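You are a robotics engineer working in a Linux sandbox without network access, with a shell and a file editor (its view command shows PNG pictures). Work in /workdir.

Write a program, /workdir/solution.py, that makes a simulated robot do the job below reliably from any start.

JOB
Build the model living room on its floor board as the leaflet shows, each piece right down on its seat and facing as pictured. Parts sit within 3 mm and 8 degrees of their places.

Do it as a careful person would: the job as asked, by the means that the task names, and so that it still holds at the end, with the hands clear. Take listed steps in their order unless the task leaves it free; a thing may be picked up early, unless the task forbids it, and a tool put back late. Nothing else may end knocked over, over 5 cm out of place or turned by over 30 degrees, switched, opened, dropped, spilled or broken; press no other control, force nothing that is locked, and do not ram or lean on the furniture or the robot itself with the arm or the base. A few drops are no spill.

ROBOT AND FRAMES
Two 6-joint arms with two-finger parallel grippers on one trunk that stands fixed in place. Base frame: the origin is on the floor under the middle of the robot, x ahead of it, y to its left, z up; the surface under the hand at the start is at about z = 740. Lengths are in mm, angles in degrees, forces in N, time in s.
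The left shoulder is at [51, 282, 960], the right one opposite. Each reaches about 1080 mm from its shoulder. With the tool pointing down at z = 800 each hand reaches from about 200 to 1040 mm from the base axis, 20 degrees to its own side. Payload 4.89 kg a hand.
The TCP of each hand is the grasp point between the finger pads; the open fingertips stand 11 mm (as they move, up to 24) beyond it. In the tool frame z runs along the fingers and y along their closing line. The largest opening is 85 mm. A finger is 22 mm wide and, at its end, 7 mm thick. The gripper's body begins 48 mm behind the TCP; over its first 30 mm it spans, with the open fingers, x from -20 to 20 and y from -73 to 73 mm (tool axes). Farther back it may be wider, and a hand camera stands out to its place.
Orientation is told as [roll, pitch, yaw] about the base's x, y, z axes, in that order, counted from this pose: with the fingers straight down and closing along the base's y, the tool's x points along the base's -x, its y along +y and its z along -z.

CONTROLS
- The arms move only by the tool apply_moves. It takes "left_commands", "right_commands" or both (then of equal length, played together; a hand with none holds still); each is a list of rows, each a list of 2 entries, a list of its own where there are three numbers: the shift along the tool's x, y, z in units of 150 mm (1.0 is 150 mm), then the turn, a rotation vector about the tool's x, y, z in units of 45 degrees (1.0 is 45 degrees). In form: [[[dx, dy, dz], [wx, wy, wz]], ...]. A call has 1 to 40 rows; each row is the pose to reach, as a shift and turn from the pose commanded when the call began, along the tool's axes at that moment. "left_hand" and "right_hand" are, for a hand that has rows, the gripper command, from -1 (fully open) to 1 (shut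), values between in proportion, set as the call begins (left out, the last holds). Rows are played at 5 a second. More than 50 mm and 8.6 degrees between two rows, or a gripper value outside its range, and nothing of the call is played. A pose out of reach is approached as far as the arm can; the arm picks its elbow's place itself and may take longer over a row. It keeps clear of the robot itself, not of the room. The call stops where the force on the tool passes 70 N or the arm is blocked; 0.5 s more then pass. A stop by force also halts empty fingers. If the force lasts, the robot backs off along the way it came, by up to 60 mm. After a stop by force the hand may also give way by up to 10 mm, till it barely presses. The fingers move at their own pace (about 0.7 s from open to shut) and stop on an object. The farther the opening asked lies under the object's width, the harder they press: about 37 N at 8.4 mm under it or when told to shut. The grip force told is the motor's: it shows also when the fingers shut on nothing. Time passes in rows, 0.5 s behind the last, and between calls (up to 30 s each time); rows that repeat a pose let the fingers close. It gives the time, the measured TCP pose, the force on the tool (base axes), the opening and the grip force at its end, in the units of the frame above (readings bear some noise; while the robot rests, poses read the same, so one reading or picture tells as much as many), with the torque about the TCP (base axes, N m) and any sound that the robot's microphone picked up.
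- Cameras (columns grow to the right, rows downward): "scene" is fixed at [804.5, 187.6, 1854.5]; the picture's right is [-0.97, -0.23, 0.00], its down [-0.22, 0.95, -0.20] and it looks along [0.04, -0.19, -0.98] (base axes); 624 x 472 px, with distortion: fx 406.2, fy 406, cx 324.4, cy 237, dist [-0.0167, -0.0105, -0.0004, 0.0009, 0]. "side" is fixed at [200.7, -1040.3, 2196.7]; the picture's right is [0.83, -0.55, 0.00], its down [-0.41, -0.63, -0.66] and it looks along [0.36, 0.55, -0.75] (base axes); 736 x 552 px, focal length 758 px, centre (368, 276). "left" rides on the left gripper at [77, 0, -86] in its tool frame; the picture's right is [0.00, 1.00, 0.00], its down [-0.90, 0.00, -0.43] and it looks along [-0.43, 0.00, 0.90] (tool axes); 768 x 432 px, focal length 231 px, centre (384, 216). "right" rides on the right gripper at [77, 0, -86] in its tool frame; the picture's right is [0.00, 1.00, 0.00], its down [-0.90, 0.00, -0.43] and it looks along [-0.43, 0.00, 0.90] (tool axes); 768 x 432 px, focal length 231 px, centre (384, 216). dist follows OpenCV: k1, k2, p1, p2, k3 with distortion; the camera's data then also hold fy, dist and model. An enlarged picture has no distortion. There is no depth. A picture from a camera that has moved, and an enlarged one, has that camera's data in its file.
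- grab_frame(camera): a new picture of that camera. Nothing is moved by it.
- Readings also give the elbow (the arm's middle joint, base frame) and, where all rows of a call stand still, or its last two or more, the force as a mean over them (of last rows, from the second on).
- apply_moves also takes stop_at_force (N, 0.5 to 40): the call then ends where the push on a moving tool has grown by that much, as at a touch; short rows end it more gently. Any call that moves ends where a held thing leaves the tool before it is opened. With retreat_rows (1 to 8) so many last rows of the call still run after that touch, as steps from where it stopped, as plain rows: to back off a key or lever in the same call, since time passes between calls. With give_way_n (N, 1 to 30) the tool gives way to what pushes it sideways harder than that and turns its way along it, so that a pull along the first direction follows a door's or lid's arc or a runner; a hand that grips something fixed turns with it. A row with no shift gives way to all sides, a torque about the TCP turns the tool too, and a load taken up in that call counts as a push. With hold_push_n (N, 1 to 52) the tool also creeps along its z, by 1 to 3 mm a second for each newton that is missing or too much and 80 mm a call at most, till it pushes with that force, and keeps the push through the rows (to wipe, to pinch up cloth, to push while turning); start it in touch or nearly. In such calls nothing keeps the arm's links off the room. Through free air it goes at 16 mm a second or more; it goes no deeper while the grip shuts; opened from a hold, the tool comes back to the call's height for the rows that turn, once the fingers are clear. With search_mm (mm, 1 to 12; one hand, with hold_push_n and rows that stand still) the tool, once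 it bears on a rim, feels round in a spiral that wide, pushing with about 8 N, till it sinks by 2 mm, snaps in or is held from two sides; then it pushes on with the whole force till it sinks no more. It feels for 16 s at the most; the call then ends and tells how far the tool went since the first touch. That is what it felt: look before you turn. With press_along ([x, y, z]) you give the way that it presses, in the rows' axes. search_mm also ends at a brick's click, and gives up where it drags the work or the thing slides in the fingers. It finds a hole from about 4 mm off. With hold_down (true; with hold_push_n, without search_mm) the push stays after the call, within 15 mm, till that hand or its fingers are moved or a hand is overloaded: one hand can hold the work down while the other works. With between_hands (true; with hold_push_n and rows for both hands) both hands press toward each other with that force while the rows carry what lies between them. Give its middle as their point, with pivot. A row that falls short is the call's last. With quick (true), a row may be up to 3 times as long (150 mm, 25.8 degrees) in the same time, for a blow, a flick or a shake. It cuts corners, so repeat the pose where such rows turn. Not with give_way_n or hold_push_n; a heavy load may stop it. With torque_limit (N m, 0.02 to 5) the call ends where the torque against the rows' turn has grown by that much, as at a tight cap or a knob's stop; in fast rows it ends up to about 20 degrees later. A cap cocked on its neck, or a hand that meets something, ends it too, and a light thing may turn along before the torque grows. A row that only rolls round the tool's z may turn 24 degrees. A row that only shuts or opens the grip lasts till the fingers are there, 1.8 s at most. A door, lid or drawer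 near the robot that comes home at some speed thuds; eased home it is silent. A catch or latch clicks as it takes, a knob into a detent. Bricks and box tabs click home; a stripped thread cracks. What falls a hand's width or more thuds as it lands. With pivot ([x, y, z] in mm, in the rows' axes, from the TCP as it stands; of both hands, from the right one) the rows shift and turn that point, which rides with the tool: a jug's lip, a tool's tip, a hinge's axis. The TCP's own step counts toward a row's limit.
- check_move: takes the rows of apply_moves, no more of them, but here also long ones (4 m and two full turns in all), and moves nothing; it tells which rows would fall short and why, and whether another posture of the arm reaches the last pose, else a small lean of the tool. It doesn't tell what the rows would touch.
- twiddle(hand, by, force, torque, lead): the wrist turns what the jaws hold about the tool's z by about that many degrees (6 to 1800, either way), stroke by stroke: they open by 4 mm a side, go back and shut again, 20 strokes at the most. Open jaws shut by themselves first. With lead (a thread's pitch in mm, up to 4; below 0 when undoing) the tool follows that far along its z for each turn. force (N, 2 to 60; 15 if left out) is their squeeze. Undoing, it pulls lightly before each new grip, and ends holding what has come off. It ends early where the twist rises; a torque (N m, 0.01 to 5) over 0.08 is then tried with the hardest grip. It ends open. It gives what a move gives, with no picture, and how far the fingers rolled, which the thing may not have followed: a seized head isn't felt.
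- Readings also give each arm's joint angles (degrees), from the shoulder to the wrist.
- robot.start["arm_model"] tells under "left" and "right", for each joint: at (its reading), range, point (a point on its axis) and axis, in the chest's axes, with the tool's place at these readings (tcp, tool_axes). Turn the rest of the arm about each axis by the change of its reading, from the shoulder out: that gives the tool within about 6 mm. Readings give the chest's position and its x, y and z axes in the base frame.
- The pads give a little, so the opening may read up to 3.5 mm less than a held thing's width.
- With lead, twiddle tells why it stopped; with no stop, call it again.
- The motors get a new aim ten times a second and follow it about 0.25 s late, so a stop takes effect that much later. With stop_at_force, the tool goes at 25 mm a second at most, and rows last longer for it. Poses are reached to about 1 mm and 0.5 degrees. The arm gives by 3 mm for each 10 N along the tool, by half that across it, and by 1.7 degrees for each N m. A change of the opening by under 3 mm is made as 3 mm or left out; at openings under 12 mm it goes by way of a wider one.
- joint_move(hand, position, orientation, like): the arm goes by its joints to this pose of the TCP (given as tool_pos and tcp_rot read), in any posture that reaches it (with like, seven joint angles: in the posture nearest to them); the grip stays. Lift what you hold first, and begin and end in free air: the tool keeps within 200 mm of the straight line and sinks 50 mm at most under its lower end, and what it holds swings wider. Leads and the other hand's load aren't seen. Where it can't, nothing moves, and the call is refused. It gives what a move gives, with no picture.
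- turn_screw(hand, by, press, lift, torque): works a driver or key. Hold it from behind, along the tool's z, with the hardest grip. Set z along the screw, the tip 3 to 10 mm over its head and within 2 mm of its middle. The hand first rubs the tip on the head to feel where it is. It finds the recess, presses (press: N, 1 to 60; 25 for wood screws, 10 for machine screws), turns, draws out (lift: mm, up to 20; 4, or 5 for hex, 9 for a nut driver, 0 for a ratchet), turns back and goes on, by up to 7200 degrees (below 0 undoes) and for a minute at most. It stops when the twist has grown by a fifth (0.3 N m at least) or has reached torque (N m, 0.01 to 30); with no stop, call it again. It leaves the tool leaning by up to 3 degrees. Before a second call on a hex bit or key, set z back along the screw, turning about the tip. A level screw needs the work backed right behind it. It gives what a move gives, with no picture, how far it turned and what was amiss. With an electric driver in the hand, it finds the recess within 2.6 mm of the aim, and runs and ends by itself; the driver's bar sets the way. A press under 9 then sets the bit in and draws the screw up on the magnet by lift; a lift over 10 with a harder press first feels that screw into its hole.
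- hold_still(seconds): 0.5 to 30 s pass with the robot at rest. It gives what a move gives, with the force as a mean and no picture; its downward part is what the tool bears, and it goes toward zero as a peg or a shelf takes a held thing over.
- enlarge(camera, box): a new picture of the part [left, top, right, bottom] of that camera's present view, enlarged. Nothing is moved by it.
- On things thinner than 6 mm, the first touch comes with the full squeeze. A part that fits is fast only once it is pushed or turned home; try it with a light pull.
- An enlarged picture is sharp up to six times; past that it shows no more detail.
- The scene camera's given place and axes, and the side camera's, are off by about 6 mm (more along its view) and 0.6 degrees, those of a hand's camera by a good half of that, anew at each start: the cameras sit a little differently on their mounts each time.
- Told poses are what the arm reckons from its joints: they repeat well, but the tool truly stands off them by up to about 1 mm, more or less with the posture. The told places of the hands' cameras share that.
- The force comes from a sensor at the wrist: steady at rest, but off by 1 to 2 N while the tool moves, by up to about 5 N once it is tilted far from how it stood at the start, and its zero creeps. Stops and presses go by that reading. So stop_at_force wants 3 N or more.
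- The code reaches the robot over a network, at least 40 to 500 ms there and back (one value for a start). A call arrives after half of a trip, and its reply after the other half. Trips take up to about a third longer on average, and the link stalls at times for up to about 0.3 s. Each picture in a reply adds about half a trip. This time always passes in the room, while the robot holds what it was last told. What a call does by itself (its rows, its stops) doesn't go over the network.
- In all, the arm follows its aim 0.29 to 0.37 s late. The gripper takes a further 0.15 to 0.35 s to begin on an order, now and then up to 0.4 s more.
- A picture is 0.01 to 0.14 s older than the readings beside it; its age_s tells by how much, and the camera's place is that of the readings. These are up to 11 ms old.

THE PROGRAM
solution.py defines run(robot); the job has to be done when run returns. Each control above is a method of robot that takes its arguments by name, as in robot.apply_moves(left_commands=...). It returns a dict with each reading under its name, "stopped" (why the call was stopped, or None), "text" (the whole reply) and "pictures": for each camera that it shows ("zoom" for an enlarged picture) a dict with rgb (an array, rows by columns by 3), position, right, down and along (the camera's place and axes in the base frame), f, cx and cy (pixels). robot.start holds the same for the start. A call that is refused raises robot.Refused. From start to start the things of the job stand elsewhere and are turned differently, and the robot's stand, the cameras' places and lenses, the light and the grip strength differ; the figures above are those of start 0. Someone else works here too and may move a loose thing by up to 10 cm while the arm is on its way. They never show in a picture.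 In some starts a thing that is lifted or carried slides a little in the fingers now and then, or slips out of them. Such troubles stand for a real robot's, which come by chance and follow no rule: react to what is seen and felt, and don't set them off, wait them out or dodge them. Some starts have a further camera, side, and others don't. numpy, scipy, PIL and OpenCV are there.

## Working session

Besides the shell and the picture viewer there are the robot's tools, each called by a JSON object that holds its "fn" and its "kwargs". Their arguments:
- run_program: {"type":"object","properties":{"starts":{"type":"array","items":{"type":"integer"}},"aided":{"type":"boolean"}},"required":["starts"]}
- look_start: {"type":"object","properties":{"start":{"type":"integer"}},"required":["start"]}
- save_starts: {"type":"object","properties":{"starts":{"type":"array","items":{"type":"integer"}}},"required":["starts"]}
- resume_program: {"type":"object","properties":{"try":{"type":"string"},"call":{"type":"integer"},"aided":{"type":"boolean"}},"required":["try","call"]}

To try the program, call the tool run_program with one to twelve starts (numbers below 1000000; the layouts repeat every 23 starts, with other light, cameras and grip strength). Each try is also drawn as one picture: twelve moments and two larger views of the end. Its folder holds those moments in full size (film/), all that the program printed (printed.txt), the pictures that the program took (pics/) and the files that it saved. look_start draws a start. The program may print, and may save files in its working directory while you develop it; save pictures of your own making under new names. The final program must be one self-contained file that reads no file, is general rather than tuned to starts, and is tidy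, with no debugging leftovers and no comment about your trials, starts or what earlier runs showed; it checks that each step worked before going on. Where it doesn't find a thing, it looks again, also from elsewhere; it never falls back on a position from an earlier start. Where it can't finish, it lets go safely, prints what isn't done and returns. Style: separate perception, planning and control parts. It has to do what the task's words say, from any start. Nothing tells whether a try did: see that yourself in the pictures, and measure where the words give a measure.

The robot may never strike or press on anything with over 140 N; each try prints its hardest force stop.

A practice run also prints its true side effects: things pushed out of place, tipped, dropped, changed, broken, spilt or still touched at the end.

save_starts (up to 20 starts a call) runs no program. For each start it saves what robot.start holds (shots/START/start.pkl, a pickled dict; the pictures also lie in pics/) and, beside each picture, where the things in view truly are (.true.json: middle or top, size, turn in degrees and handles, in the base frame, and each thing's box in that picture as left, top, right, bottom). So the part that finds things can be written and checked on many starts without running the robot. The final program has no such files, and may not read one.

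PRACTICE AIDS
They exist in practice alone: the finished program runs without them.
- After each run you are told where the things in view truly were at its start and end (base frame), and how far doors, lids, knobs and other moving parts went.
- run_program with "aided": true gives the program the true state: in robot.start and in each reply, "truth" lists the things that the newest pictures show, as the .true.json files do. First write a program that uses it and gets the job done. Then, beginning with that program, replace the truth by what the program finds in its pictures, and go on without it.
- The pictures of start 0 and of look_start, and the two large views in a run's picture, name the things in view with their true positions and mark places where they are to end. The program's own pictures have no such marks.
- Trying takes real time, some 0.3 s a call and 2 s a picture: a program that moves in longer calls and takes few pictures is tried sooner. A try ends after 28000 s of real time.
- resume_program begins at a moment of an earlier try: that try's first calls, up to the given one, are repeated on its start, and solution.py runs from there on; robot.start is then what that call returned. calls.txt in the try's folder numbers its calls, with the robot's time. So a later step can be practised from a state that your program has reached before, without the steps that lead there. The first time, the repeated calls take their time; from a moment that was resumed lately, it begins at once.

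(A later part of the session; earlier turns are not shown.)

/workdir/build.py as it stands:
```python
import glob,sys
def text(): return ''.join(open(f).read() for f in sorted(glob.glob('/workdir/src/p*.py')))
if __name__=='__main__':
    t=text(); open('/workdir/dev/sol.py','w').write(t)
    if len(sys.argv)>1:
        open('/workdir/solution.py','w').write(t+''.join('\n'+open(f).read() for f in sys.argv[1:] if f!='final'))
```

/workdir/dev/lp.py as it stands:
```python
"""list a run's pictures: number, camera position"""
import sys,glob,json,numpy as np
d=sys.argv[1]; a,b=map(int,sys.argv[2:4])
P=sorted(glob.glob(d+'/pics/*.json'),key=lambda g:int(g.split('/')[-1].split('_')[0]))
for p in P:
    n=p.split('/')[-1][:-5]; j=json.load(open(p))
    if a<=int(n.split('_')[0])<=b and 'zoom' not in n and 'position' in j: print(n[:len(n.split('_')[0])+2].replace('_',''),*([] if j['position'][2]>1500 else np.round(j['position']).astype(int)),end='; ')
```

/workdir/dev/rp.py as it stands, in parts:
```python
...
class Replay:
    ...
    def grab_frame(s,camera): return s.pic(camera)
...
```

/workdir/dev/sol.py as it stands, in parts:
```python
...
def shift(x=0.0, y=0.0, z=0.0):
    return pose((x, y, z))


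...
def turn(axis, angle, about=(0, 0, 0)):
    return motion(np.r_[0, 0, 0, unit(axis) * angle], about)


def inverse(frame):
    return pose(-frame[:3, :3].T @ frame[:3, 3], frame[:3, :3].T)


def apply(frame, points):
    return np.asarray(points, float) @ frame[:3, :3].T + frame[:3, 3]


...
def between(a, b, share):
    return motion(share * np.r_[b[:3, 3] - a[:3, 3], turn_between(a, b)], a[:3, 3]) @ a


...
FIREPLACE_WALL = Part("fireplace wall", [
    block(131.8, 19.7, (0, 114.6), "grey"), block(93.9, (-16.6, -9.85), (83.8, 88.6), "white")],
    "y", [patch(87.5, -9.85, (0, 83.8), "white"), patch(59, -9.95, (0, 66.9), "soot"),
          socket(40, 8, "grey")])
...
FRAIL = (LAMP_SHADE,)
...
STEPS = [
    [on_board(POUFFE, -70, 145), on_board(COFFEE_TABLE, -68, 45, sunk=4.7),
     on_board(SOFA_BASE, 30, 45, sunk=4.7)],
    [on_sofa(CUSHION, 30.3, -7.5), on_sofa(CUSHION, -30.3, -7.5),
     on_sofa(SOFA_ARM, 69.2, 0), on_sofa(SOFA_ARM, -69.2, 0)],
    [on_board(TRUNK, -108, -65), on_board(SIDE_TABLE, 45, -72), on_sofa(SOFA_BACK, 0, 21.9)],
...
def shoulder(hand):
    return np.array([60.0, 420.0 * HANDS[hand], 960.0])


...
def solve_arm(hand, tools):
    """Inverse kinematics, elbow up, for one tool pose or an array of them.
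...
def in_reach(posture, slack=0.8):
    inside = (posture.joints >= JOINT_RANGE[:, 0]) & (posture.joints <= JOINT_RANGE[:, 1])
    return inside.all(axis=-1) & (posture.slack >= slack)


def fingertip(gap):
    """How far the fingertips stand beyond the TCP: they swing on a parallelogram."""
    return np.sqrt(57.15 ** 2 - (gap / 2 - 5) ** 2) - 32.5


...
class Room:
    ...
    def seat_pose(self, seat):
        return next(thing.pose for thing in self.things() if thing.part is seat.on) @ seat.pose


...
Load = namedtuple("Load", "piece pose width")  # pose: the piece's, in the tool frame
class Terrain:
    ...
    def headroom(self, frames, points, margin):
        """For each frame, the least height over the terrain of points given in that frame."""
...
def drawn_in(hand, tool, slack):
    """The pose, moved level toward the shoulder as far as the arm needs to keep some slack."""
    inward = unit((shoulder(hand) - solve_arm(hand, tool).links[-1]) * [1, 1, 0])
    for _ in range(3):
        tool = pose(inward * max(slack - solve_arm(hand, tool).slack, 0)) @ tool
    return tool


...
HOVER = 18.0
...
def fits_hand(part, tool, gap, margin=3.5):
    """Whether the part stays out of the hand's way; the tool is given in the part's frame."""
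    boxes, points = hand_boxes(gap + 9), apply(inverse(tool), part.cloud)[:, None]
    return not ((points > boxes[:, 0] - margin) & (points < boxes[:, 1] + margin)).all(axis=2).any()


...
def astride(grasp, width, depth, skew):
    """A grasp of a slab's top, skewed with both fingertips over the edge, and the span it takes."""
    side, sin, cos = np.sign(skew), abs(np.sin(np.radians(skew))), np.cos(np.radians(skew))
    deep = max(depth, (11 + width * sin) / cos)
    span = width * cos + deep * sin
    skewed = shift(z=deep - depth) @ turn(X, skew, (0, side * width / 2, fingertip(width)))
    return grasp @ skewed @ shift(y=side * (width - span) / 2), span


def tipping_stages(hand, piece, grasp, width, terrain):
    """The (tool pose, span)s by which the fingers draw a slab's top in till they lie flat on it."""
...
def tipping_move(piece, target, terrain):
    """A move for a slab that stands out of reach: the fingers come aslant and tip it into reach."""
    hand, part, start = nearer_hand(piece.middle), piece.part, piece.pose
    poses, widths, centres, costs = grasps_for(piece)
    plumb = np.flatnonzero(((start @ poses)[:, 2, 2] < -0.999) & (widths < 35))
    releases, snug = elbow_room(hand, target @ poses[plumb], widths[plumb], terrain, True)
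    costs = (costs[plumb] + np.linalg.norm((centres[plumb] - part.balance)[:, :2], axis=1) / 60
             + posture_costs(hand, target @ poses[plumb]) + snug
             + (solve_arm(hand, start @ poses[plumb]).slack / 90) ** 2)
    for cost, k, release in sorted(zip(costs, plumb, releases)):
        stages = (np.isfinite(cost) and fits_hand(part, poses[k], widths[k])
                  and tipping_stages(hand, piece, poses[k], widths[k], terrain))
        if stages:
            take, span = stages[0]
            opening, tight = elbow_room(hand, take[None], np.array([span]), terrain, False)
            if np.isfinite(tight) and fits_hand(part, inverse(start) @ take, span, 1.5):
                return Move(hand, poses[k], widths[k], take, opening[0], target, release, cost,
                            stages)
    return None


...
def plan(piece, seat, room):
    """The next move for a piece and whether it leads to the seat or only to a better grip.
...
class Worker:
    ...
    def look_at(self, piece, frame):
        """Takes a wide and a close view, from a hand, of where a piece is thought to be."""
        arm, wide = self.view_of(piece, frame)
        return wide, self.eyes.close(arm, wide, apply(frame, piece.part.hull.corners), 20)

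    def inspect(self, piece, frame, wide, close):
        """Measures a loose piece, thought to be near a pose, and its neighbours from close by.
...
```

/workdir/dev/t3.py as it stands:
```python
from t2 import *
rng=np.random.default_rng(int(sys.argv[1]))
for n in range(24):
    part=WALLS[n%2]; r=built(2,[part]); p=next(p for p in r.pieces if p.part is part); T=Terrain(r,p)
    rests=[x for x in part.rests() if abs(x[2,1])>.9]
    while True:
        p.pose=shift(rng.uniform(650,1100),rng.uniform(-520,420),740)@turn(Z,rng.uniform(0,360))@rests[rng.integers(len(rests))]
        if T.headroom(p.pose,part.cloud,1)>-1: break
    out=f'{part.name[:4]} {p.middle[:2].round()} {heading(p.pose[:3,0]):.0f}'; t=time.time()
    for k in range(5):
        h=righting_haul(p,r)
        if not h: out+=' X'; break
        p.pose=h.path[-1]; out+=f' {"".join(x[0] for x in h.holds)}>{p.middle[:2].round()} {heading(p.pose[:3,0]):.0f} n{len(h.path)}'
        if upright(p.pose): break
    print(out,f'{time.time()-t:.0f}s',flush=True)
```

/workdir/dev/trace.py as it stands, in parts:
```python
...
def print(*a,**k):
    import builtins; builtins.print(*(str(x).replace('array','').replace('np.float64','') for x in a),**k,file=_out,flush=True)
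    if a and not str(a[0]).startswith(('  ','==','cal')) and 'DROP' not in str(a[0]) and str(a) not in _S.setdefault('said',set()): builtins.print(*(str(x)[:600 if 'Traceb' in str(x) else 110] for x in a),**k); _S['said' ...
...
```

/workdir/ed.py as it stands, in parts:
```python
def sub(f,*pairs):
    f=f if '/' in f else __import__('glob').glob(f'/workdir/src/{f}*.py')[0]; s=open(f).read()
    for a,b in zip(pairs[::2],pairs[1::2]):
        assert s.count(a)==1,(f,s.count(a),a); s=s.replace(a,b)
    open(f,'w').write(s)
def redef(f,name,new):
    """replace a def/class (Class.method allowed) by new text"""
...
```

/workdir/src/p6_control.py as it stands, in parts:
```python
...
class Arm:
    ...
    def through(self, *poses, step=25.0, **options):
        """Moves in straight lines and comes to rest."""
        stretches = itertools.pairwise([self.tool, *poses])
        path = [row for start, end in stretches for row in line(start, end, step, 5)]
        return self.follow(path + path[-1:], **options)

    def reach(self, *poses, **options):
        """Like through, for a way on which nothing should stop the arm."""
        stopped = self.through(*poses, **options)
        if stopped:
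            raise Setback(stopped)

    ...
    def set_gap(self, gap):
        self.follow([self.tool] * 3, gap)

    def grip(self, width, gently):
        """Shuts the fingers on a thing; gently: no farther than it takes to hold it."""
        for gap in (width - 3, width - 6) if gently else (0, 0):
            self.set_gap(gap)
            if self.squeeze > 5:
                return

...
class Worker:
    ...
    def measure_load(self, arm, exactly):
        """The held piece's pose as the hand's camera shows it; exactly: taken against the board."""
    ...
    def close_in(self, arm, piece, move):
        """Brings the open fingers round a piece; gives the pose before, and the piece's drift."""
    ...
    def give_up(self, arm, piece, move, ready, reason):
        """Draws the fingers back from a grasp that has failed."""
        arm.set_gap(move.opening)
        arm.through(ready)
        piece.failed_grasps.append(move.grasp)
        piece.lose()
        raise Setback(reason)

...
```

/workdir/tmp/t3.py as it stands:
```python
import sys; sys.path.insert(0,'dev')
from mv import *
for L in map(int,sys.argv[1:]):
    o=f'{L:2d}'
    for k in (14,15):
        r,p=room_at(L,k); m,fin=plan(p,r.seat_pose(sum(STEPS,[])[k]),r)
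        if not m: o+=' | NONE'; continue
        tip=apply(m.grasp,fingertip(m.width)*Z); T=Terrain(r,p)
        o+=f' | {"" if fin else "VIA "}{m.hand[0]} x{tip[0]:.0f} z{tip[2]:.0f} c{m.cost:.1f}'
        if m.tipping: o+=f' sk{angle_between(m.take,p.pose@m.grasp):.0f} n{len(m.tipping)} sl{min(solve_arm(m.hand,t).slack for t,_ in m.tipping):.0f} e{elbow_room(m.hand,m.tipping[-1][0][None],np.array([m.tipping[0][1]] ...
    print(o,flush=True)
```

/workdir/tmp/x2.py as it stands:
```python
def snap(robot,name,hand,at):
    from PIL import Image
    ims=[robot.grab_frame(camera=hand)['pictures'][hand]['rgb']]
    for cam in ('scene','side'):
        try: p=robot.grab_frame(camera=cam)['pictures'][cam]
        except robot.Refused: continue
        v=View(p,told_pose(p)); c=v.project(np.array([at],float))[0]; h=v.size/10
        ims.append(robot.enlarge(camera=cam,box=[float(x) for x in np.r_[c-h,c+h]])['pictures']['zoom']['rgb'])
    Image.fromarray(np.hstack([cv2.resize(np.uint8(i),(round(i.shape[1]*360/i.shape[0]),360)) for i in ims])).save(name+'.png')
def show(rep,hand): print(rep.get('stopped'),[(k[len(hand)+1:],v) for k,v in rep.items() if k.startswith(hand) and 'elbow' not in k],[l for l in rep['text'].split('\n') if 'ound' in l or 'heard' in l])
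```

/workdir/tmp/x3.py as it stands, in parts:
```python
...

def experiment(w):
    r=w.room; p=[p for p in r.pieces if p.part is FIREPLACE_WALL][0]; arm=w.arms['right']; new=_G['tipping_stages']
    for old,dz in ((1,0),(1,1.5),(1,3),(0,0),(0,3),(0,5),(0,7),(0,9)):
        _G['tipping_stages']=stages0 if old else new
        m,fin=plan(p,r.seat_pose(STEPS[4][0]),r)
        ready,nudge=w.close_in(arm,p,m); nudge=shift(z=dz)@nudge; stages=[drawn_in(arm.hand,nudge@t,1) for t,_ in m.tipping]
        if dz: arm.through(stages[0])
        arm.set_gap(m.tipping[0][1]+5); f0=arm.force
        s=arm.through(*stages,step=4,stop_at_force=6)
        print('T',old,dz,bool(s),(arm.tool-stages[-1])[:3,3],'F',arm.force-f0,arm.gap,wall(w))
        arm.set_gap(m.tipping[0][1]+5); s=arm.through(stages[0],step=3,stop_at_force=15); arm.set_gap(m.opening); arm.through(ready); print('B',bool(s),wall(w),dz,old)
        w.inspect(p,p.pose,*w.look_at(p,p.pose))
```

{"fn": "resume_program", "kwargs": {"try": "023_start2304", "call": 466, "aided": true}}

```text
start 2304: the program ran to its end; ended at 925 s after 14 calls; force stops 0; side effects: model hearth is still touched; picture: runs/028_start2304/film.png
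truly, at the start (base frame, mm): model window wall middle [1027.0, 179.0, 797.0], turned -90.0 degrees; model fireplace wall middle [1115.0, -383.0, 797.0], turned -88.0 degrees; model sofa base middle [657.0, 212.0, 759.0], turned -116.0 degrees; model sofa arm middle [925.0, 352.0, 753.0], turned -62.0 degrees; model seat cushion middle [855.0, 212.0, 746.0], turned -83.0 degrees; model sofa arm middle [778.0, 302.0, 753.0], turned -76.0 degrees; model seat cushion middle [923.0, 184.0, 746.0], turned -91.0 degrees; model sofa back middle [970.0, 205.0, 761.0], turned -92.0 degrees; model coffee table middle [643.0, -227.0, 760.0], turned -126.0 degrees; model sideboard middle [979.0, -356.0, 775.0], turned -84.0 degrees; model armchair middle [641.0, -482.0, 766.0], turned -99.0 degrees; model trunk middle [942.0, -501.0, 755.0], turned -87.0 degrees; model pouffe middle [847.0, -317.0, 755.0], turned -102.0 degrees; model side table middle [819.0, -396.0, 762.0], turned -63.0 degrees; model tree middle [729.0, -444.0, 772.0], turned -129.0 degrees; model lamp stand middle [924.0, -313.0, 788.0], turned -92.0 degrees
truly, at the end (base frame, mm): model window wall middle [775.0, 285.0, 797.0], turned -90.0 degrees; model fireplace wall middle [1085.0, -384.0, 793.0], turned -88.0 degrees; model sofa base middle [895.0, -30.0, 774.0], turned -90.0 degrees; model sofa arm middle [895.0, 39.0, 801.0], turned -90.0 degrees; model seat cushion middle [888.0, -60.0, 794.0], turned -90.0 degrees; model sofa arm middle [896.0, -99.0, 801.0], turned -90.0 degrees; model seat cushion middle [888.0, 1.0, 794.0], turned -90.0 degrees; model sofa back middle [917.0, -30.0, 809.0], turned -90.0 degrees; model coffee table middle [797.0, -30.0, 775.0], turned -90.0 degrees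; model sideboard middle [805.0, -232.0, 795.0], turned 180.0 degrees; model armchair middle [830.0, -150.0, 786.0], turned -180.0 degrees; model trunk middle [757.0, -140.0, 775.0], turned -90.0 degrees; model pouffe middle [795.0, 70.0, 775.0], turned -102.0 degrees; model side table middle [910.0, -147.0, 782.0], turned -63.0 degrees; model tree middle [920.0, -225.0, 792.0], turned -130.0 degrees; model lamp stand middle [920.0, 78.0, 808.0], turned -91.0 degrees
Traceback (most recent call last):
  File "solution.py", line 2794, in run
    try: _run(_Robot(robot))
         ~~~~^^^^^^^^^^^^^^^
  File "solution.py", line 2703, in run
    worker.get_bearings()
    ~~~~~~~~~~~~~~~~~~~^^
  File "solution.py", line 2823, in _bearings
    if 'experiment' in _G: experiment(w); raise Setback('experiment over')
                           ~~~~~~~~~~^^^
  File "solution.py", line 2876, in experiment
    print('T',old,dz,bool(s),(arm.tool-stages[-1])[:3,3],'F',arm.force-f0,arm.gap,wall(w))
                                                                           
end calls 480 pics 8 t 925.2 real 32 cpu 6
```

```bash
cd /workdir && tail -4 runs/028_start2304/trace.txt | cut -c1-200; cat runs/026_start2304/trace.txt | cut -c1-200 | head -12
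```

```text
                                                                                  ^^^^
NameError: name 'wall' is not defined. Did you mean: 'all'?

end calls 480 pics 8 t 925.2 real 32 cpu 6
   plan [1118.7 -383.5] VIA [ 774.7 -526.2] r w20 o49/31 tilt0 tip[-60.0   0.0  96.3] skew38 lean0 sl6/196 c4.7
   near p8 fireplace wall q0.88 sh0.79 [-0.2 -0.2 -0.1]
    a [-0.8  0.1 -0.3] F [ 0.6 -0.3  0.1] gap 49.2 0.0 ([1115.0, -383.0, 797.0], 0, -88.0)
    b [-0.8  0.1 -0.1] F [ 0.6 -0.5  0.0] gap 36.5 0.1 ([1115.0, -383.0, 797.0], 0, -88.0)
    c0 [0.6 0.4 0.1] F [ 1.3 -0.5  0.2] gap 36.5 0.1 ([1114.0, -383.0, 798.0], 1, -88.0)
    c3 [-0.2 -0.3  0.1] F [ 1.2 -0.5 -0.4] gap 36.5 0.1 ([1108.0, -383.0, 798.0], 7, -87.0)
    c6 [ 0.5 -0.2  0.1] F [ 0.6 -0.7  0.0] gap 36.5 0.2 ([1095.0, -384.0, 796.0], 20, -88.0)
    c9 [-0.7  0.8  0.5] F [ 0.9 -0.4  0.5] gap 36.5 0.3 ([1089.0, -384.0, 794.0], 27, -88.0)
    c12 [ 0.6 -0.3 -0.6] F [ 1.1 -0.4  0.6] gap 36.5 0.3 ([1086.0, -384.0, 793.0], 31, -88.0)
    d [ 0.6 -0.3 -0.3] F [ 1.0 -0.5  0.9] gap 20.0 43.8 ([1090.0, -384.0, 795.0], 27, -88.0)
Giving up: experiment over
Not in place: fireplace wall, window wall, lamp shade.
```

```bash
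cd /workdir && cat >> tmp/x2.py <<'EOF'
def wall(w,name='fire'):
    t=[t for t in w.robot.grab_frame(camera='scene')['truth'] if name in t['name']]; return t and (t[0]['centre'],t[0].get('tilt'),t[0]['yaw'])
EOF
python3 build.py dev/trace.py tmp/state_2304.py tmp/x2.py tmp/x3.py
```

```text
(no output)
```

{"fn": "resume_program", "kwargs": {"try": "023_start2304", "call": 466, "aided": true}}

```text
start 2304: the program ran to its end; ended at 962 s after 39 calls; force stops 0; side effects: none; picture: runs/029_start2304/film.png
truly, at the start (base frame, mm): model window wall middle [1027.0, 179.0, 797.0], turned -90.0 degrees; model fireplace wall middle [1115.0, -383.0, 797.0], turned -88.0 degrees; model sofa base middle [657.0, 212.0, 759.0], turned -116.0 degrees; model sofa arm middle [925.0, 352.0, 753.0], turned -62.0 degrees; model seat cushion middle [855.0, 212.0, 746.0], turned -83.0 degrees; model sofa arm middle [778.0, 302.0, 753.0], turned -76.0 degrees; model seat cushion middle [923.0, 184.0, 746.0], turned -91.0 degrees; model sofa back middle [970.0, 205.0, 761.0], turned -92.0 degrees; model coffee table middle [643.0, -227.0, 760.0], turned -126.0 degrees; model sideboard middle [979.0, -356.0, 775.0], turned -84.0 degrees; model armchair middle [641.0, -482.0, 766.0], turned -99.0 degrees; model trunk middle [942.0, -501.0, 755.0], turned -87.0 degrees; model pouffe middle [847.0, -317.0, 755.0], turned -102.0 degrees; model side table middle [819.0, -396.0, 762.0], turned -63.0 degrees; model tree middle [729.0, -444.0, 772.0], turned -129.0 degrees; model lamp stand middle [924.0, -313.0, 788.0], turned -92.0 degrees
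truly, at the end (base frame, mm): model window wall middle [775.0, 285.0, 797.0], turned -90.0 degrees; model fireplace wall middle [1185.0, -383.0, 753.0], turned -89.0 degrees; model sofa base middle [895.0, -30.0, 774.0], turned -90.0 degrees; model sofa arm middle [895.0, 39.0, 801.0], turned -90.0 degrees; model seat cushion middle [888.0, -60.0, 794.0], turned -90.0 degrees; model sofa arm middle [896.0, -99.0, 801.0], turned -90.0 degrees; model seat cushion middle [888.0, 1.0, 794.0], turned -90.0 degrees; model sofa back middle [917.0, -30.0, 809.0], turned -90.0 degrees; model coffee table middle [797.0, -30.0, 775.0], turned -90.0 degrees; model sideboard middle [805.0, -232.0, 795.0], turned 180.0 degrees; model armchair middle [830.0, -150.0, 786.0], turned -180.0 degrees; model trunk middle [757.0, -140.0, 775.0], turned -90.0 degrees; model pouffe middle [795.0, 70.0, 775.0], turned -102.0 degrees; model side table middle [910.0, -147.0, 782.0], turned -63.0 degrees; model tree middle [920.0, -225.0, 792.0], turned -130.0 degrees; model lamp stand middle [920.0, 78.0, 808.0], turned -91.0 degrees
T 1 0 False [-0.1 -0.6  0.2] F [-0.3  0.0  0.3] 36.5 ([1085.0, -384.0, 793.0], 31, -88.0)
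B False ([1116.0, -383.0, 797.0], 0, -89.0) 0 1
T 1 1.5 True [15.8  0.1 10.5] F [-0.3  0.2  3.7] 36.5 ([1113.0, -384.0, 798.0], 3, -89.0)
B False ([1185.0, -383.0, 753.0], 90, -89.0) 1.5 1
Giving up: it isn't where it was
Not in place: fireplace wall, window wall, lamp shade.
end calls 505 pics 18 t 961.6 real 95 cpu 10
```

```bash
cd /workdir && cat > tmp/e1.py <<'EOF'
from ed import *
redef('p6','Worker.pick_up','''    def tip_back(self, arm, move, first):
        """Lets a tipped slab stand again, with the fingers raised so that none drags its top."""
        arm.set_gap(move.tipping[0][1] + 5)
        raised = shift(z=6) @ arm.tool
        back = shift(z=max((raised - first)[2, 3], 0)) @ first
        arm.through(*(drawn_in(arm.hand, tool, 1) for tool in (raised, back)),
                    step=2, stop_at_force=6)

    def pick_up(self, arm, piece, move):
        ready, nudge = self.close_in(arm, piece, move)
        stages, jammed = [drawn_in(arm.hand, nudge @ tool, 1) for tool, _ in move.tipping], False
        if stages:
            arm.set_gap(move.tipping[0][1] + 5)
            jammed = arm.through(*stages, step=4, stop_at_force=6)
        if not jammed:
            arm.grip(move.width, gently=piece.part in FRAIL)
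        if jammed or arm.empty or not -5 < arm.gap - move.width < (9 if stages else 4):
            if stages:
                self.tip_back(arm, move, stages[0])
            self.give_up(arm, piece, move, ready, "the fingers didn't shut on it")
        arm.load, piece.seat = Load(piece, inverse(move.grasp), move.width), None
        arm.reach(drawn_in(arm.hand, shift(z=HOVER) @ arm.tool, 2), step=9)
        self.measure_load(arm, False)
''')
s=open('tmp/x3.py').read()
s=s.replace("((1,0),(1,1.5),(1,3),(0,0),(0,3),(0,5),(0,7),(0,9))","((1,1.5),(0,0),(0,3),(0,4.5),(0,6),(0,7.5),(1,.7))")
s=s.replace("arm.set_gap(m.tipping[0][1]+5); s=arm.through(stages[0],step=3,stop_at_force=15);","s=w.tip_back(arm,m,stages[0]);")
open('tmp/x3.py','w').write(s)
EOF
PYTHONPATH=. python3 tmp/e1.py; python3 build.py dev/trace.py tmp/state_2304.py tmp/x2.py tmp/x3.py; grep -n "def tip_back" -B3 -A3 src/p6_control.py
```

```text
335-        piece.lose()
336-        raise Setback(reason)
337-
338:    def tip_back(self, arm, move, first):
339-        """Lets a tipped slab stand again, with the fingers raised so that none drags its top."""
340-        arm.set_gap(move.tipping[0][1] + 5)
341-        raised = shift(z=6) @ arm.tool
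```

{"fn": "resume_program", "kwargs": {"try": "023_start2304", "call": 466, "aided": true}}

```text
start 2304: the program ran to its end; ended at 1131 s after 119 calls; force stops 0; side effects: none; picture: runs/030_start2304/film.png
truly, at the start (base frame, mm): model window wall middle [1027.0, 179.0, 797.0], turned -90.0 degrees; model fireplace wall middle [1115.0, -383.0, 797.0], turned -88.0 degrees; model sofa base middle [657.0, 212.0, 759.0], turned -116.0 degrees; model sofa arm middle [925.0, 352.0, 753.0], turned -62.0 degrees; model seat cushion middle [855.0, 212.0, 746.0], turned -83.0 degrees; model sofa arm middle [778.0, 302.0, 753.0], turned -76.0 degrees; model seat cushion middle [923.0, 184.0, 746.0], turned -91.0 degrees; model sofa back middle [970.0, 205.0, 761.0], turned -92.0 degrees; model coffee table middle [643.0, -227.0, 760.0], turned -126.0 degrees; model sideboard middle [979.0, -356.0, 775.0], turned -84.0 degrees; model armchair middle [641.0, -482.0, 766.0], turned -99.0 degrees; model trunk middle [942.0, -501.0, 755.0], turned -87.0 degrees; model pouffe middle [847.0, -317.0, 755.0], turned -102.0 degrees; model side table middle [819.0, -396.0, 762.0], turned -63.0 degrees; model tree middle [729.0, -444.0, 772.0], turned -129.0 degrees; model lamp stand middle [924.0, -313.0, 788.0], turned -92.0 degrees
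truly, at the end (base frame, mm): model window wall middle [775.0, 285.0, 797.0], turned -90.0 degrees; model fireplace wall middle [1115.0, -383.0, 797.0], turned -89.0 degrees; model sofa base middle [895.0, -30.0, 774.0], turned -90.0 degrees; model sofa arm middle [895.0, 39.0, 801.0], turned -90.0 degrees; model seat cushion middle [888.0, -60.0, 794.0], turned -90.0 degrees; model sofa arm middle [896.0, -99.0, 801.0], turned -90.0 degrees; model seat cushion middle [888.0, 1.0, 794.0], turned -90.0 degrees; model sofa back middle [917.0, -30.0, 809.0], turned -90.0 degrees; model coffee table middle [797.0, -30.0, 775.0], turned -90.0 degrees; model sideboard middle [805.0, -232.0, 795.0], turned 180.0 degrees; model armchair middle [830.0, -150.0, 786.0], turned -180.0 degrees; model trunk middle [757.0, -140.0, 775.0], turned -90.0 degrees; model pouffe middle [795.0, 70.0, 775.0], turned -102.0 degrees; model side table middle [910.0, -147.0, 782.0], turned -63.0 degrees; model tree middle [920.0, -225.0, 792.0], turned -130.0 degrees; model lamp stand middle [920.0, 78.0, 808.0], turned -91.0 degrees
T 1 1.5 True [16.2  0.5 10.8] F [-0.3 -0.7  3.1] 36.5 ([1111.0, -383.0, 798.0], 4, -88.0)
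B False ([1115.0, -383.0, 797.0], 0, -88.0) 1.5 1
T 0 0 False [ 0.5  0.0 -0.0] F [0.2 0.6 0.1] 38.5 ([1086.0, -384.0, 793.0], 30, -88.0)
B False ([1116.0, -383.0, 797.0], 0, -88.0) 0 0
T 0 3 True [8.8 0.2 8.7] F [0.1 0.5 1.3] 38.5 ([1111.0, -383.0, 798.0], 5, -88.0)
B False ([1116.0, -383.0, 797.0], 0, -88.0) 3 0
T 0 4.5 True [8.9 0.3 7.1] F [-0.3 -0.1  3.3] 38.5 ([1112.0, -383.0, 798.0], 3, -88.0)
B False ([1115.0, -383.0, 797.0], 0, -88.0) 4.5 0
T 0 6 False [ 0.1 -0.1 -0.2] F [-0.3  0.4  0.7] 38.5 ([1115.0, -383.0, 797.0], 0, -88.0)
B False ([1115.0, -383.0, 797.0], 0, -88.0) 6 0
T 0 7.5 False [-0.7 -0.1 -0.7] F [0.3 0.0 0.4] 38.5 ([1115.0, -383.0, 797.0], 0, -88.0)
B False ([1115.0, -383.0, 797.0], 0, -88.0) 7.5 0
T 1 0.7 True [20.9  0.7 12.1] F [ 0.1 -0.2  2.5] 36.5 ([1108.0, -383.0, 798.0], 8, -89.0)
B False ([1115.0, -383.0, 797.0], 0, -89.0) 0.7 1
Giving up: experiment over
Not in place: fireplace wall, window wall, lamp shade.
end calls 585 pics 48 t 1130.3 real 311 cpu 44
```

```bash
cd /workdir && grep -n "^def line" -A14 src/p1_geometry.py; grep -n "^def motion" -A6 src/p1_geometry.py; grep -n "tipping" src/*.py dev/*.py | grep -v "^dev/sol" | cut -c1-170
```

```text
99:def line(a, b, step, step_angle):
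100-    """Evenly spaced poses from a (left out) to b."""
101-    count = int(np.ceil(max(distance(a, b) / step, angle_between(a, b) / step_angle, 1)))
102-    return [between(a, b, k / count) for k in range(1, count + 1)]
103-
104-
105-class Solid:
106-    """A convex body, given by its corners, with a paint name."""
107-
108-    def __init__(self, corners, paint=None):
109-        hull = ConvexHull(corners)
110-        self.paint, self.volume = paint, hull.volume
111-        self.corners = hull.points[hull.vertices]
112-        self.triangles, self.normals = hull.points[hull.simplices], hull.equations[:, :3]
113-        self.planes = np.unique(np.round(hull.equations, 5) + 0.0, axis=0)
40:def motion(twist, about=(0, 0, 0)):
41-    """The motion made of a shift twist[:3] and a rotation vector twist[3:] about a point."""
42-    axes = Rotation.from_rotvec(twist[3:], degrees=True).as_matrix()
43-    return pose(np.add(twist[:3], about) - axes @ about, axes)
44-
45-
46-def turn(axis, angle, about=(0, 0, 0)):
src/p5_planning.py:165:# tipping: the (tool pose, span) stages by which the fingers tip a part before they grip it.
src/p5_planning.py:166:Move = namedtuple("Move", "hand grasp width take opening target release cost tipping",
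src/p5_planning.py:366:def tipping_stages(hand, piece, grasp, width, terrain):
src/p5_planning.py:386:def tipping_move(piece, target, terrain):
src/p5_planning.py:397:                  and tipping_stages(hand, piece, poses[k], widths[k], terrain))
src/p5_planning.py:456:            or tipping_move(piece, stop, terrain)
src/p6_control.py:340:        arm.set_gap(move.tipping[0][1] + 5)
src/p6_control.py:348:        stages, jammed = [drawn_in(arm.hand, nudge @ tool, 1) for tool, _ in move.tipping], False
src/p6_control.py:350:            arm.set_gap(move.tipping[0][1] + 5)
dev/mv.py:15:    def set_down(s,arm,m): s.say(f'{s.p.part.name}>{m.target[:2,3].round().astype(int)} c{m.cost:.0f}'+'T'*bool(m.tipping)); s.p.pose=m.target
dev/pl.py:11:    return f'{m.hand[0]} w{m.width:.0f} o{m.opening:.0f}/{m.release:.0f} tilt{np.degrees(np.arccos(-m.grasp[2,2])):.0f} tip{tip.round(1)} skew{angle_between(
dev/t1.py:11:        t=time.time(); T=Terrain(r,p); m=tipping_move(p,shift(700,400*HANDS[hand],740)@turn(Z,-90),T)
dev/t1.py:13:        out+=f' skew{angle_between(m.take,p.pose@m.grasp):.0f} lean{2*len(m.tipping)-2} tip{apply(m.grasp,24.4*Z).round()[::2]} {time.time()-t:.0f}s' if m el
```

```bash
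cd /workdir && cat > tmp/e1.py <<'EOF'
from ed import *
sub('p5',"deep = max(depth, (11 + width * sin) / cos)","deep = max(depth, (5.5 + 12 * sin / cos + width * sin) / cos)",
'''# tipping: the (tool pose, span) stages by which the fingers tip a part before they grip it.
Move = namedtuple("Move", "hand grasp width take opening target release cost tipping",
                  defaults=[()])
''','''Move = namedtuple("Move", "hand grasp width take opening target release cost tipping",
                  defaults=[None])
# The gap and the tool poses with which the fingers tip a part before they grip it.
Tipping = namedtuple("Tipping", "gap stages")
''',
'''        stages = (np.isfinite(cost) and fits_hand(part, poses[k], widths[k])
                  and tipping_stages(hand, piece, poses[k], widths[k], terrain))
        if stages:
            take, span = stages[0]
''','''        tipping = (np.isfinite(cost) and fits_hand(part, poses[k], widths[k])
                   and tipping_stages(hand, piece, poses[k], widths[k], terrain))
        if tipping:
            take, span = tipping.stages[0], tipping.gap - 5
''','''                            stages)
''','''                            tipping)
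''')
redef('p5','tipping_stages','''def tipping_stages(hand, piece, grasp, width, terrain):
    """How the fingers draw a slab's top in till they lie flat on it, or None."""
    tool = piece.pose @ grasp
    side = np.sign(tool[:3, 1] @ (shoulder(hand) - tool[:3, 3]))
    depth = piece.part.size[2] - grasp[2, 3] + fingertip(width)
    near_edge = apply(tool, (0, side * width / 2, grasp[2, 3]))
    slabs = [turn(tool[:3, 0], side * lean, near_edge) @ piece.pose for lean in range(31)]
    skewed, spans = zip(*(astride(grasp, width, depth, side * skew) for skew in range(46)))
    leans, skews = (np.flatnonzero(in_reach(solve_arm(hand, tools), 5))
                    for tools in (np.array(slabs) @ grasp, piece.pose @ np.array(skewed)))
    if not (len(leans) and len(skews)
            and terrain.headroom(slabs[leans[0]], piece.part.cloud, 3) > -1):
        return None
    holds = [between(skewed[skews[0]], grasp, share) for share in np.linspace(0, 1, leans[0] + 1)]
    return Tipping(spans[skews[0]] + 5, [slab @ hold for slab, hold in zip(slabs, holds)])
''')
redef('p6','Worker.tip_back','''    def tip_back(self, arm, gap, first):
        """Lets a tipped slab stand again, with the fingers raised so that none drags its top."""
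        arm.set_gap(gap)
        raised = shift(z=6) @ arm.tool
        back = shift(z=max((raised - first)[2, 3], 0)) @ first
        arm.through(*(drawn_in(arm.hand, tool, 1) for tool in (raised, back)),
                    step=2, stop_at_force=6)
''')
sub('p6','''        stages, jammed = [drawn_in(arm.hand, nudge @ tool, 1) for tool, _ in move.tipping], False
        if stages:
            arm.set_gap(move.tipping[0][1] + 5)
            jammed = arm.through(*stages, step=4, stop_at_force=6)
''','''        tipping, jammed = move.tipping, False
        if tipping:
            arm.set_gap(tipping.gap)
            jammed = arm.through(*(drawn_in(arm.hand, nudge @ tool, 1) for tool in tipping.stages),
                                 step=4, stop_at_force=6)
''','''(9 if stages else 4):
            if stages:
                self.tip_back(arm, move, stages[0])
''','''(9 if tipping else 4):
            if tipping:
                self.tip_back(arm, tipping.gap, nudge @ move.take)
''')
open('tmp/x3.py','w').write('''
def experiment(w):
    r=w.room; p=[p for p in r.pieces if p.part is FIREPLACE_WALL][0]; arm=w.arms['right']
    for dz in (0,3,4.5,6,7.5,-3):
        m,fin=plan(p,r.seat_pose(STEPS[4][0]),r)
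        ready,nudge=w.close_in(arm,p,m); nudge=shift(z=dz)@nudge; stages=[drawn_in(arm.hand,nudge@t,1) for t in m.tipping.stages]
        if dz: arm.through(stages[0])
        arm.set_gap(m.tipping.gap); f0=arm.force
        s=arm.through(*stages,step=4,stop_at_force=6)
        print('T',dz,bool(s),(arm.tool-stages[-1])[:3,3],'F',arm.force-f0,arm.gap,wall(w))
        w.tip_back(arm,m.tipping.gap,stages[0]); arm.set_gap(m.opening); arm.through(ready); print('B',wall(w),dz)
        w.inspect(p,p.pose,*w.look_at(p,p.pose))
''')
s=open('dev/pl.py').read().replace("m.tipping[-1][0]","m.tipping.stages[-1]").replace("m.tipping[0][1]","m.tipping.gap").replace("len(m.tipping)","len(m.tipping.stages)"); open('dev/pl.py','w').write(s)
s=open('tmp/t3.py').read().replace("m.tipping[-1][0]","m.tipping.stages[-1]").replace("m.tipping[0][1]","m.tipping.gap-5").replace("len(m.tipping)","len(m.tipping.stages)").replace("for t,_ in m.tipping","for t in m.tipping.stages"); open('tmp/t3.py','w').write(s)
EOF
PYTHONPATH=. python3 tmp/e1.py; python3 build.py dev/trace.py tmp/state_2304.py tmp/x2.py tmp/x3.py; export OMP_NUM_THREADS=1; seq 0 22 | xargs -P 2 -n 12 python3 tmp/t3.py | sort -n
```

```text
 0 | VIA r x56 z93 c2.6 sk26 n19 sl7 e0.0 | VIA l x-12 z87 c1.5 sk23 n18 sl5 e0.0
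 1 | VIA r x0 z93 c1.7 sk25 n19 sl7 e0.0 | VIA l x-12 z87 c1.3 sk21 n16 sl7 e0.0
 2 | VIA r x16 z93 c2.2 sk26 n19 sl5 e0.0 | VIA l x-12 z87 c1.1 sk17 n13 sl7 e0.0
 3 | VIA r x0 z93 c1.0 sk16 n12 sl6 e0.0 | VIA l x-12 z87 c1.2 sk19 n14 sl6 e0.0
 4 | VIA r x-48 z93 c3.9 sk39 n26 sl7 e0.0 | VIA l x-12 z87 c1.3 sk20 n15 sl7 e0.0
 5 | VIA r x0 z93 c1.4 sk20 n16 sl5 e0.0 | VIA l x12 z87 c1.1 sk17 n13 sl7 e0.0
 6 | r x48 z39 c6.4 | VIA l x12 z87 c2.0 sk28 n20 sl5 e0.0
 7 | VIA r x0 z93 c1.1 sk16 n13 sl6 e0.0 | VIA l x-12 z87 c1.1 sk17 n13 sl6 e0.0
 8 | VIA r x-56 z93 c4.0 sk39 n26 sl7 e0.0 | VIA l x12 z87 c1.3 sk20 n16 sl6 e0.0
 9 | VIA r x0 z93 c1.1 sk16 n13 sl6 e0.0 | VIA l x12 z87 c2.2 sk32 n23 sl7 e0.0
10 | VIA r x60 z96 c3.4 sk26 n19 sl5 e0.0 | VIA l x12 z87 c0.9 sk13 n11 sl5 e0.0
11 | VIA r x0 z93 c1.7 sk26 n19 sl6 e0.0 | VIA l x12 z87 c1.7 sk24 n18 sl6 e0.0
12 | VIA r x0 z93 c1.8 sk25 n19 sl6 e0.0 | l x-88 z60 c7.5
13 | VIA r x0 z93 c1.3 sk19 n15 sl5 e0.0 | VIA l x-12 z87 c1.6 sk23 n17 sl5 e0.0
14 | VIA r x0 z93 c1.7 sk26 n19 sl5 e0.0 | VIA l x-12 z87 c0.9 sk15 n12 sl9 e0.0
15 | VIA r x-40 z93 c3.6 sk39 n26 sl7 e0.0 | VIA l x12 z87 c2.5 sk32 n23 sl5 e0.0
16 | VIA r x-32 z93 c2.4 sk26 n20 sl5 e0.0 | VIA l x-12 z87 c2.0 sk28 n21 sl6 e0.0
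17 | VIA r x24 z93 c2.2 sk26 n19 sl6 e0.0 | VIA l x-12 z87 c1.6 sk24 n18 sl8 e0.0
18 | VIA r x0 z93 c1.6 sk22 n17 sl6 e0.0 | l x-88 z42 c7.0
19 | VIA r x60 z96 c3.6 sk27 n20 sl7 e0.0 | VIA l x-12 z87 c1.4 sk21 n16 sl5 e0.0
20 | VIA r x0 z93 c1.9 sk26 n19 sl5 e0.0 | VIA l x-12 z87 c1.5 sk22 n17 sl7 e0.0
21 | VIA r x60 z96 c3.7 sk29 n21 sl8 e0.0 | VIA l x-12 z87 c3.1 sk39 n27 sl6 e0.0
22 | VIA r x0 z93 c1.4 sk20 n15 sl5 e0.0 | VIA l x-12 z87 c1.0 sk16 n13 sl6 e0.0
```

{"fn": "resume_program", "kwargs": {"try": "023_start2304", "call": 466, "aided": true}}

```text
start 2304: the program ran to its end; ended at 1093 s after 103 calls; force stops 0; side effects: none; picture: runs/031_start2304/film.png
truly, at the start (base frame, mm): model window wall middle [1027.0, 179.0, 797.0], turned -90.0 degrees; model fireplace wall middle [1115.0, -383.0, 797.0], turned -88.0 degrees; model sofa base middle [657.0, 212.0, 759.0], turned -116.0 degrees; model sofa arm middle [925.0, 352.0, 753.0], turned -62.0 degrees; model seat cushion middle [855.0, 212.0, 746.0], turned -83.0 degrees; model sofa arm middle [778.0, 302.0, 753.0], turned -76.0 degrees; model seat cushion middle [923.0, 184.0, 746.0], turned -91.0 degrees; model sofa back middle [970.0, 205.0, 761.0], turned -92.0 degrees; model coffee table middle [643.0, -227.0, 760.0], turned -126.0 degrees; model sideboard middle [979.0, -356.0, 775.0], turned -84.0 degrees; model armchair middle [641.0, -482.0, 766.0], turned -99.0 degrees; model trunk middle [942.0, -501.0, 755.0], turned -87.0 degrees; model pouffe middle [847.0, -317.0, 755.0], turned -102.0 degrees; model side table middle [819.0, -396.0, 762.0], turned -63.0 degrees; model tree middle [729.0, -444.0, 772.0], turned -129.0 degrees; model lamp stand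 middle [924.0, -313.0, 788.0], turned -92.0 degrees
truly, at the end (base frame, mm): model window wall middle [775.0, 285.0, 797.0], turned -90.0 degrees; model fireplace wall middle [1115.0, -382.0, 797.0], turned -85.0 degrees; model sofa base middle [895.0, -30.0, 774.0], turned -90.0 degrees; model sofa arm middle [895.0, 39.0, 801.0], turned -90.0 degrees; model seat cushion middle [888.0, -60.0, 794.0], turned -90.0 degrees; model sofa arm middle [896.0, -99.0, 801.0], turned -90.0 degrees; model seat cushion middle [888.0, 1.0, 794.0], turned -90.0 degrees; model sofa back middle [917.0, -30.0, 809.0], turned -90.0 degrees; model coffee table middle [797.0, -30.0, 775.0], turned -90.0 degrees; model sideboard middle [805.0, -232.0, 795.0], turned 180.0 degrees; model armchair middle [830.0, -150.0, 786.0], turned -180.0 degrees; model trunk middle [757.0, -140.0, 775.0], turned -90.0 degrees; model pouffe middle [795.0, 70.0, 775.0], turned -102.0 degrees; model side table middle [910.0, -147.0, 782.0], turned -63.0 degrees; model tree middle [920.0, -225.0, 792.0], turned -130.0 degrees; model lamp stand middle [920.0, 78.0, 808.0], turned -91.0 degrees
T 0 False [ 0.8 -0.8  0.5] F [ 0.5  0.3 -0.2] 42.5 ([1086.0, -384.0, 793.0], 30, -87.0)
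B ([1114.0, -383.0, 798.0], 1, -87.0) 0
T 3 False [-0.2 -0.4  0.0] F [0.0 0.5 0.5] 42.5 ([1085.0, -384.0, 793.0], 30, -87.0)
B ([1112.0, -383.0, 798.0], 2, -87.0) 3
T 4.5 False [-0.3  0.1  0.1] F [0.0 0.0 0.8] 42.5 ([1085.0, -385.0, 793.0], 30, -86.0)
B ([1114.0, -383.0, 797.0], 0, -86.0) 4.5
T 6 False [ 0.1  0.5 -0.4] F [-0.3  0.1  0.5] 43.2 ([1085.0, -385.0, 793.0], 30, -86.0)
B ([1115.0, -383.0, 798.0], 1, -86.0) 6
T 7.5 True [15.3  1.0  4.5] F [0.1 0.7 4.3] 43.5 ([1107.0, -383.0, 798.0], 7, -86.0)
B ([1114.0, -383.0, 797.0], 0, -86.0) 7.5
T -3 False [ 0.1  0.3 -0.2] F [-0.1  0.5  0.7] 43.2 ([1083.0, -385.0, 792.0], 32, -85.0)
B ([1116.0, -382.0, 798.0], 1, -85.0) -3
Giving up: experiment over
Not in place: fireplace wall, window wall, lamp shade.
end calls 569 pics 42 t 1092.1 real 174 cpu 25
```

```bash
cd /workdir && python3 build.py dev/trace.py tmp/state_2304.py; cat runs/023_start2301/printed.txt; python3 dev/lp.py runs/023_start2301 546 560; sed -n 505,522p runs/023_start2301/calls.txt | tr '\n' ';'; cat dev/rp.py
```

```text
pouffe: the floor board has been moved
trunk: the floor board has been moved
window wall: it doesn't show between the fingers
The model is built.
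549l 807 427 914; 551l 963 122 1044; 554l 963 125 935; 505 918.6 s enlarge;506 922.0 s apply_moves;507 924.0 s apply_moves;508 925.3 s apply_moves;509 925.3 s grab_frame;510 929.9 s apply_moves;511 929.9 s grab_frame;512 930.2 s enlarge;513 936.3 s apply_moves;514 936.4 s grab_frame;515 936.8 s enlarge;516 938.6 s hold_still;517 940.3 s apply_moves;518 945.0 s apply_moves;519 949.0 s apply_moves;520 950.7 s apply_moves;521 952.1 s apply_moves;522 955.9 s apply_moves;"""replays get_bearings of an untraced run from its pictures"""
from dv import *
import glob,json
class Replay:
    class Refused(Exception): pass
    def __init__(s,d):
        s.P=sorted(glob.glob(d+'/pics/*.png'),key=lambda g:int(g.split('/')[-1].split('_')[0]))
        first={p.split('_')[-1][:-4]:s.load(p) for p in s.P if '/000_' in p}; s.P=[p for p in s.P if '/000_' not in p]; s.i=0
        s.T={h:told_pose(first[h])@inverse(CAMERA_MOUNT) for h in HANDS}; s.gap={h:85.3 for h in HANDS}; s.start=dict(s.reply(),pictures=first)
    def load(s,p): return dict(json.load(open(p[:-4]+'.json')),rgb=np.array(Image.open(p).convert('RGB')))
    def seek(s,n): s.i=[int(p.split('/')[-1].split('_')[0]) for p in s.P].index(n)
    def reply(s):
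        r={'stopped':None}
        for h,T in s.T.items(): r.update({h+'_tool_pos':T[:3,3],h+'_tcp_rot':Rotation.from_matrix((T@TOOL_DOWN)[:3,:3]).as_euler('xyz',degrees=True),h+'_finger_gap':s.gap[h],h+'_grip_force':0,h+'_contact_force':[0,0,0]})
        return r
    def apply_moves(s,**k):
        for h in HANDS:
            if h+'_commands' in k: a,b=k[h+'_commands'][-1]; s.T[h]=s.T[h]@motion(np.r_[np.multiply(a,150),np.multiply(b,45)])
        return s.reply()
    def pic(s,name):
        p=s.P[s.i]; s.i+=1; assert name in p.split('/')[-1],(name,p); return {'pictures':{name:s.load(p)}}
    def grab_frame(s,camera): return s.pic(camera)
    def enlarge(s,camera,box): return s.pic('zoom')
def bearings(d):
    f='/workdir/tmp/br_'+d.split('/')[-1]+'.pkl'; rb=Replay(d); w=Worker(rb); T=[w.room.board,w.room.leaflet]+w.room.pieces
    if not os.path.exists(f): w.get_bearings(); pickle.dump(([t.pose for t in T],w.eyes.mount_error,w.eyes.arm_error),open(f,'wb'))
    P,w.eyes.mount_error,w.eyes.arm_error=pickle.load(open(f,'rb'))
    for t,F in zip(T,P): t.pose=F
    w.room.centre=w.room.board.pose[:3,3].copy(); return rb,w
def seat_up_to(r,k):
    for seat in sum(STEPS,[])[:k]:
        p=[p for p in r.loose() if p.part is seat.part][0]; p.pose,p.seat=r.seat_pose(seat),seat
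def part_of(r,part): return [p for p in r.pieces if p.part is part][0]
def write_state(w,call):
    things=[(t.part.name,t.pose.round(5).tolist()) for t in w.room.things()]; cal=(w.eyes.mount_error,w.eyes.arm_error)
    src=open('/workdir/dev/resume.py').read(); src=src[src.index("open('/workdir/tmp/state.py'"):src.index('subprocess.run')]
    exec(src,dict(things=things,cal=cal,call=call,HANDS=HANDS))
```

{"fn": "resume_program", "kwargs": {"try": "023_start2304", "call": 466, "aided": true}}

```text
start 2304: the program ran to its end; ended at 1236 s after 173 calls; force stops 0; side effects: none; picture: runs/032_start2304/film.png
truly, at the start (base frame, mm): model window wall middle [1027.0, 179.0, 797.0], turned -90.0 degrees; model fireplace wall middle [1115.0, -383.0, 797.0], turned -88.0 degrees; model sofa base middle [657.0, 212.0, 759.0], turned -116.0 degrees; model sofa arm middle [925.0, 352.0, 753.0], turned -62.0 degrees; model seat cushion middle [855.0, 212.0, 746.0], turned -83.0 degrees; model sofa arm middle [778.0, 302.0, 753.0], turned -76.0 degrees; model seat cushion middle [923.0, 184.0, 746.0], turned -91.0 degrees; model sofa back middle [970.0, 205.0, 761.0], turned -92.0 degrees; model coffee table middle [643.0, -227.0, 760.0], turned -126.0 degrees; model sideboard middle [979.0, -356.0, 775.0], turned -84.0 degrees; model armchair middle [641.0, -482.0, 766.0], turned -99.0 degrees; model trunk middle [942.0, -501.0, 755.0], turned -87.0 degrees; model pouffe middle [847.0, -317.0, 755.0], turned -102.0 degrees; model side table middle [819.0, -396.0, 762.0], turned -63.0 degrees; model tree middle [729.0, -444.0, 772.0], turned -129.0 degrees; model lamp stand middle [924.0, -313.0, 788.0], turned -92.0 degrees
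truly, at the end (base frame, mm): model window wall middle [980.0, -6.0, 817.0], turned -90.0 degrees; model fireplace wall middle [977.0, -183.0, 817.0], turned -90.0 degrees; model sofa base middle [895.0, -30.0, 774.0], turned -90.0 degrees; model sofa arm middle [895.0, 39.0, 801.0], turned -90.0 degrees; model seat cushion middle [888.0, -60.0, 794.0], turned -90.0 degrees; model sofa arm middle [896.0, -99.0, 801.0], turned -90.0 degrees; model seat cushion middle [888.0, 1.0, 794.0], turned -90.0 degrees; model sofa back middle [917.0, -30.0, 809.0], turned -90.0 degrees; model coffee table middle [797.0, -30.0, 775.0], turned -90.0 degrees; model sideboard middle [805.0, -232.0, 795.0], turned 180.0 degrees; model armchair middle [830.0, -150.0, 786.0], turned -180.0 degrees; model trunk middle [757.0, -140.0, 775.0], turned -90.0 degrees; model pouffe middle [795.0, 70.0, 775.0], turned -102.0 degrees; model side table middle [910.0, -147.0, 782.0], turned -63.0 degrees; model tree middle [920.0, -225.0, 792.0], turned -130.0 degrees; model lamp stand middle [920.0, 78.0, 808.0], turned -91.0 degrees
fireplace wall: it won't go down on its seat
The model is built.
end calls 639 pics 99 t 1232.6 real 667 cpu 35
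```

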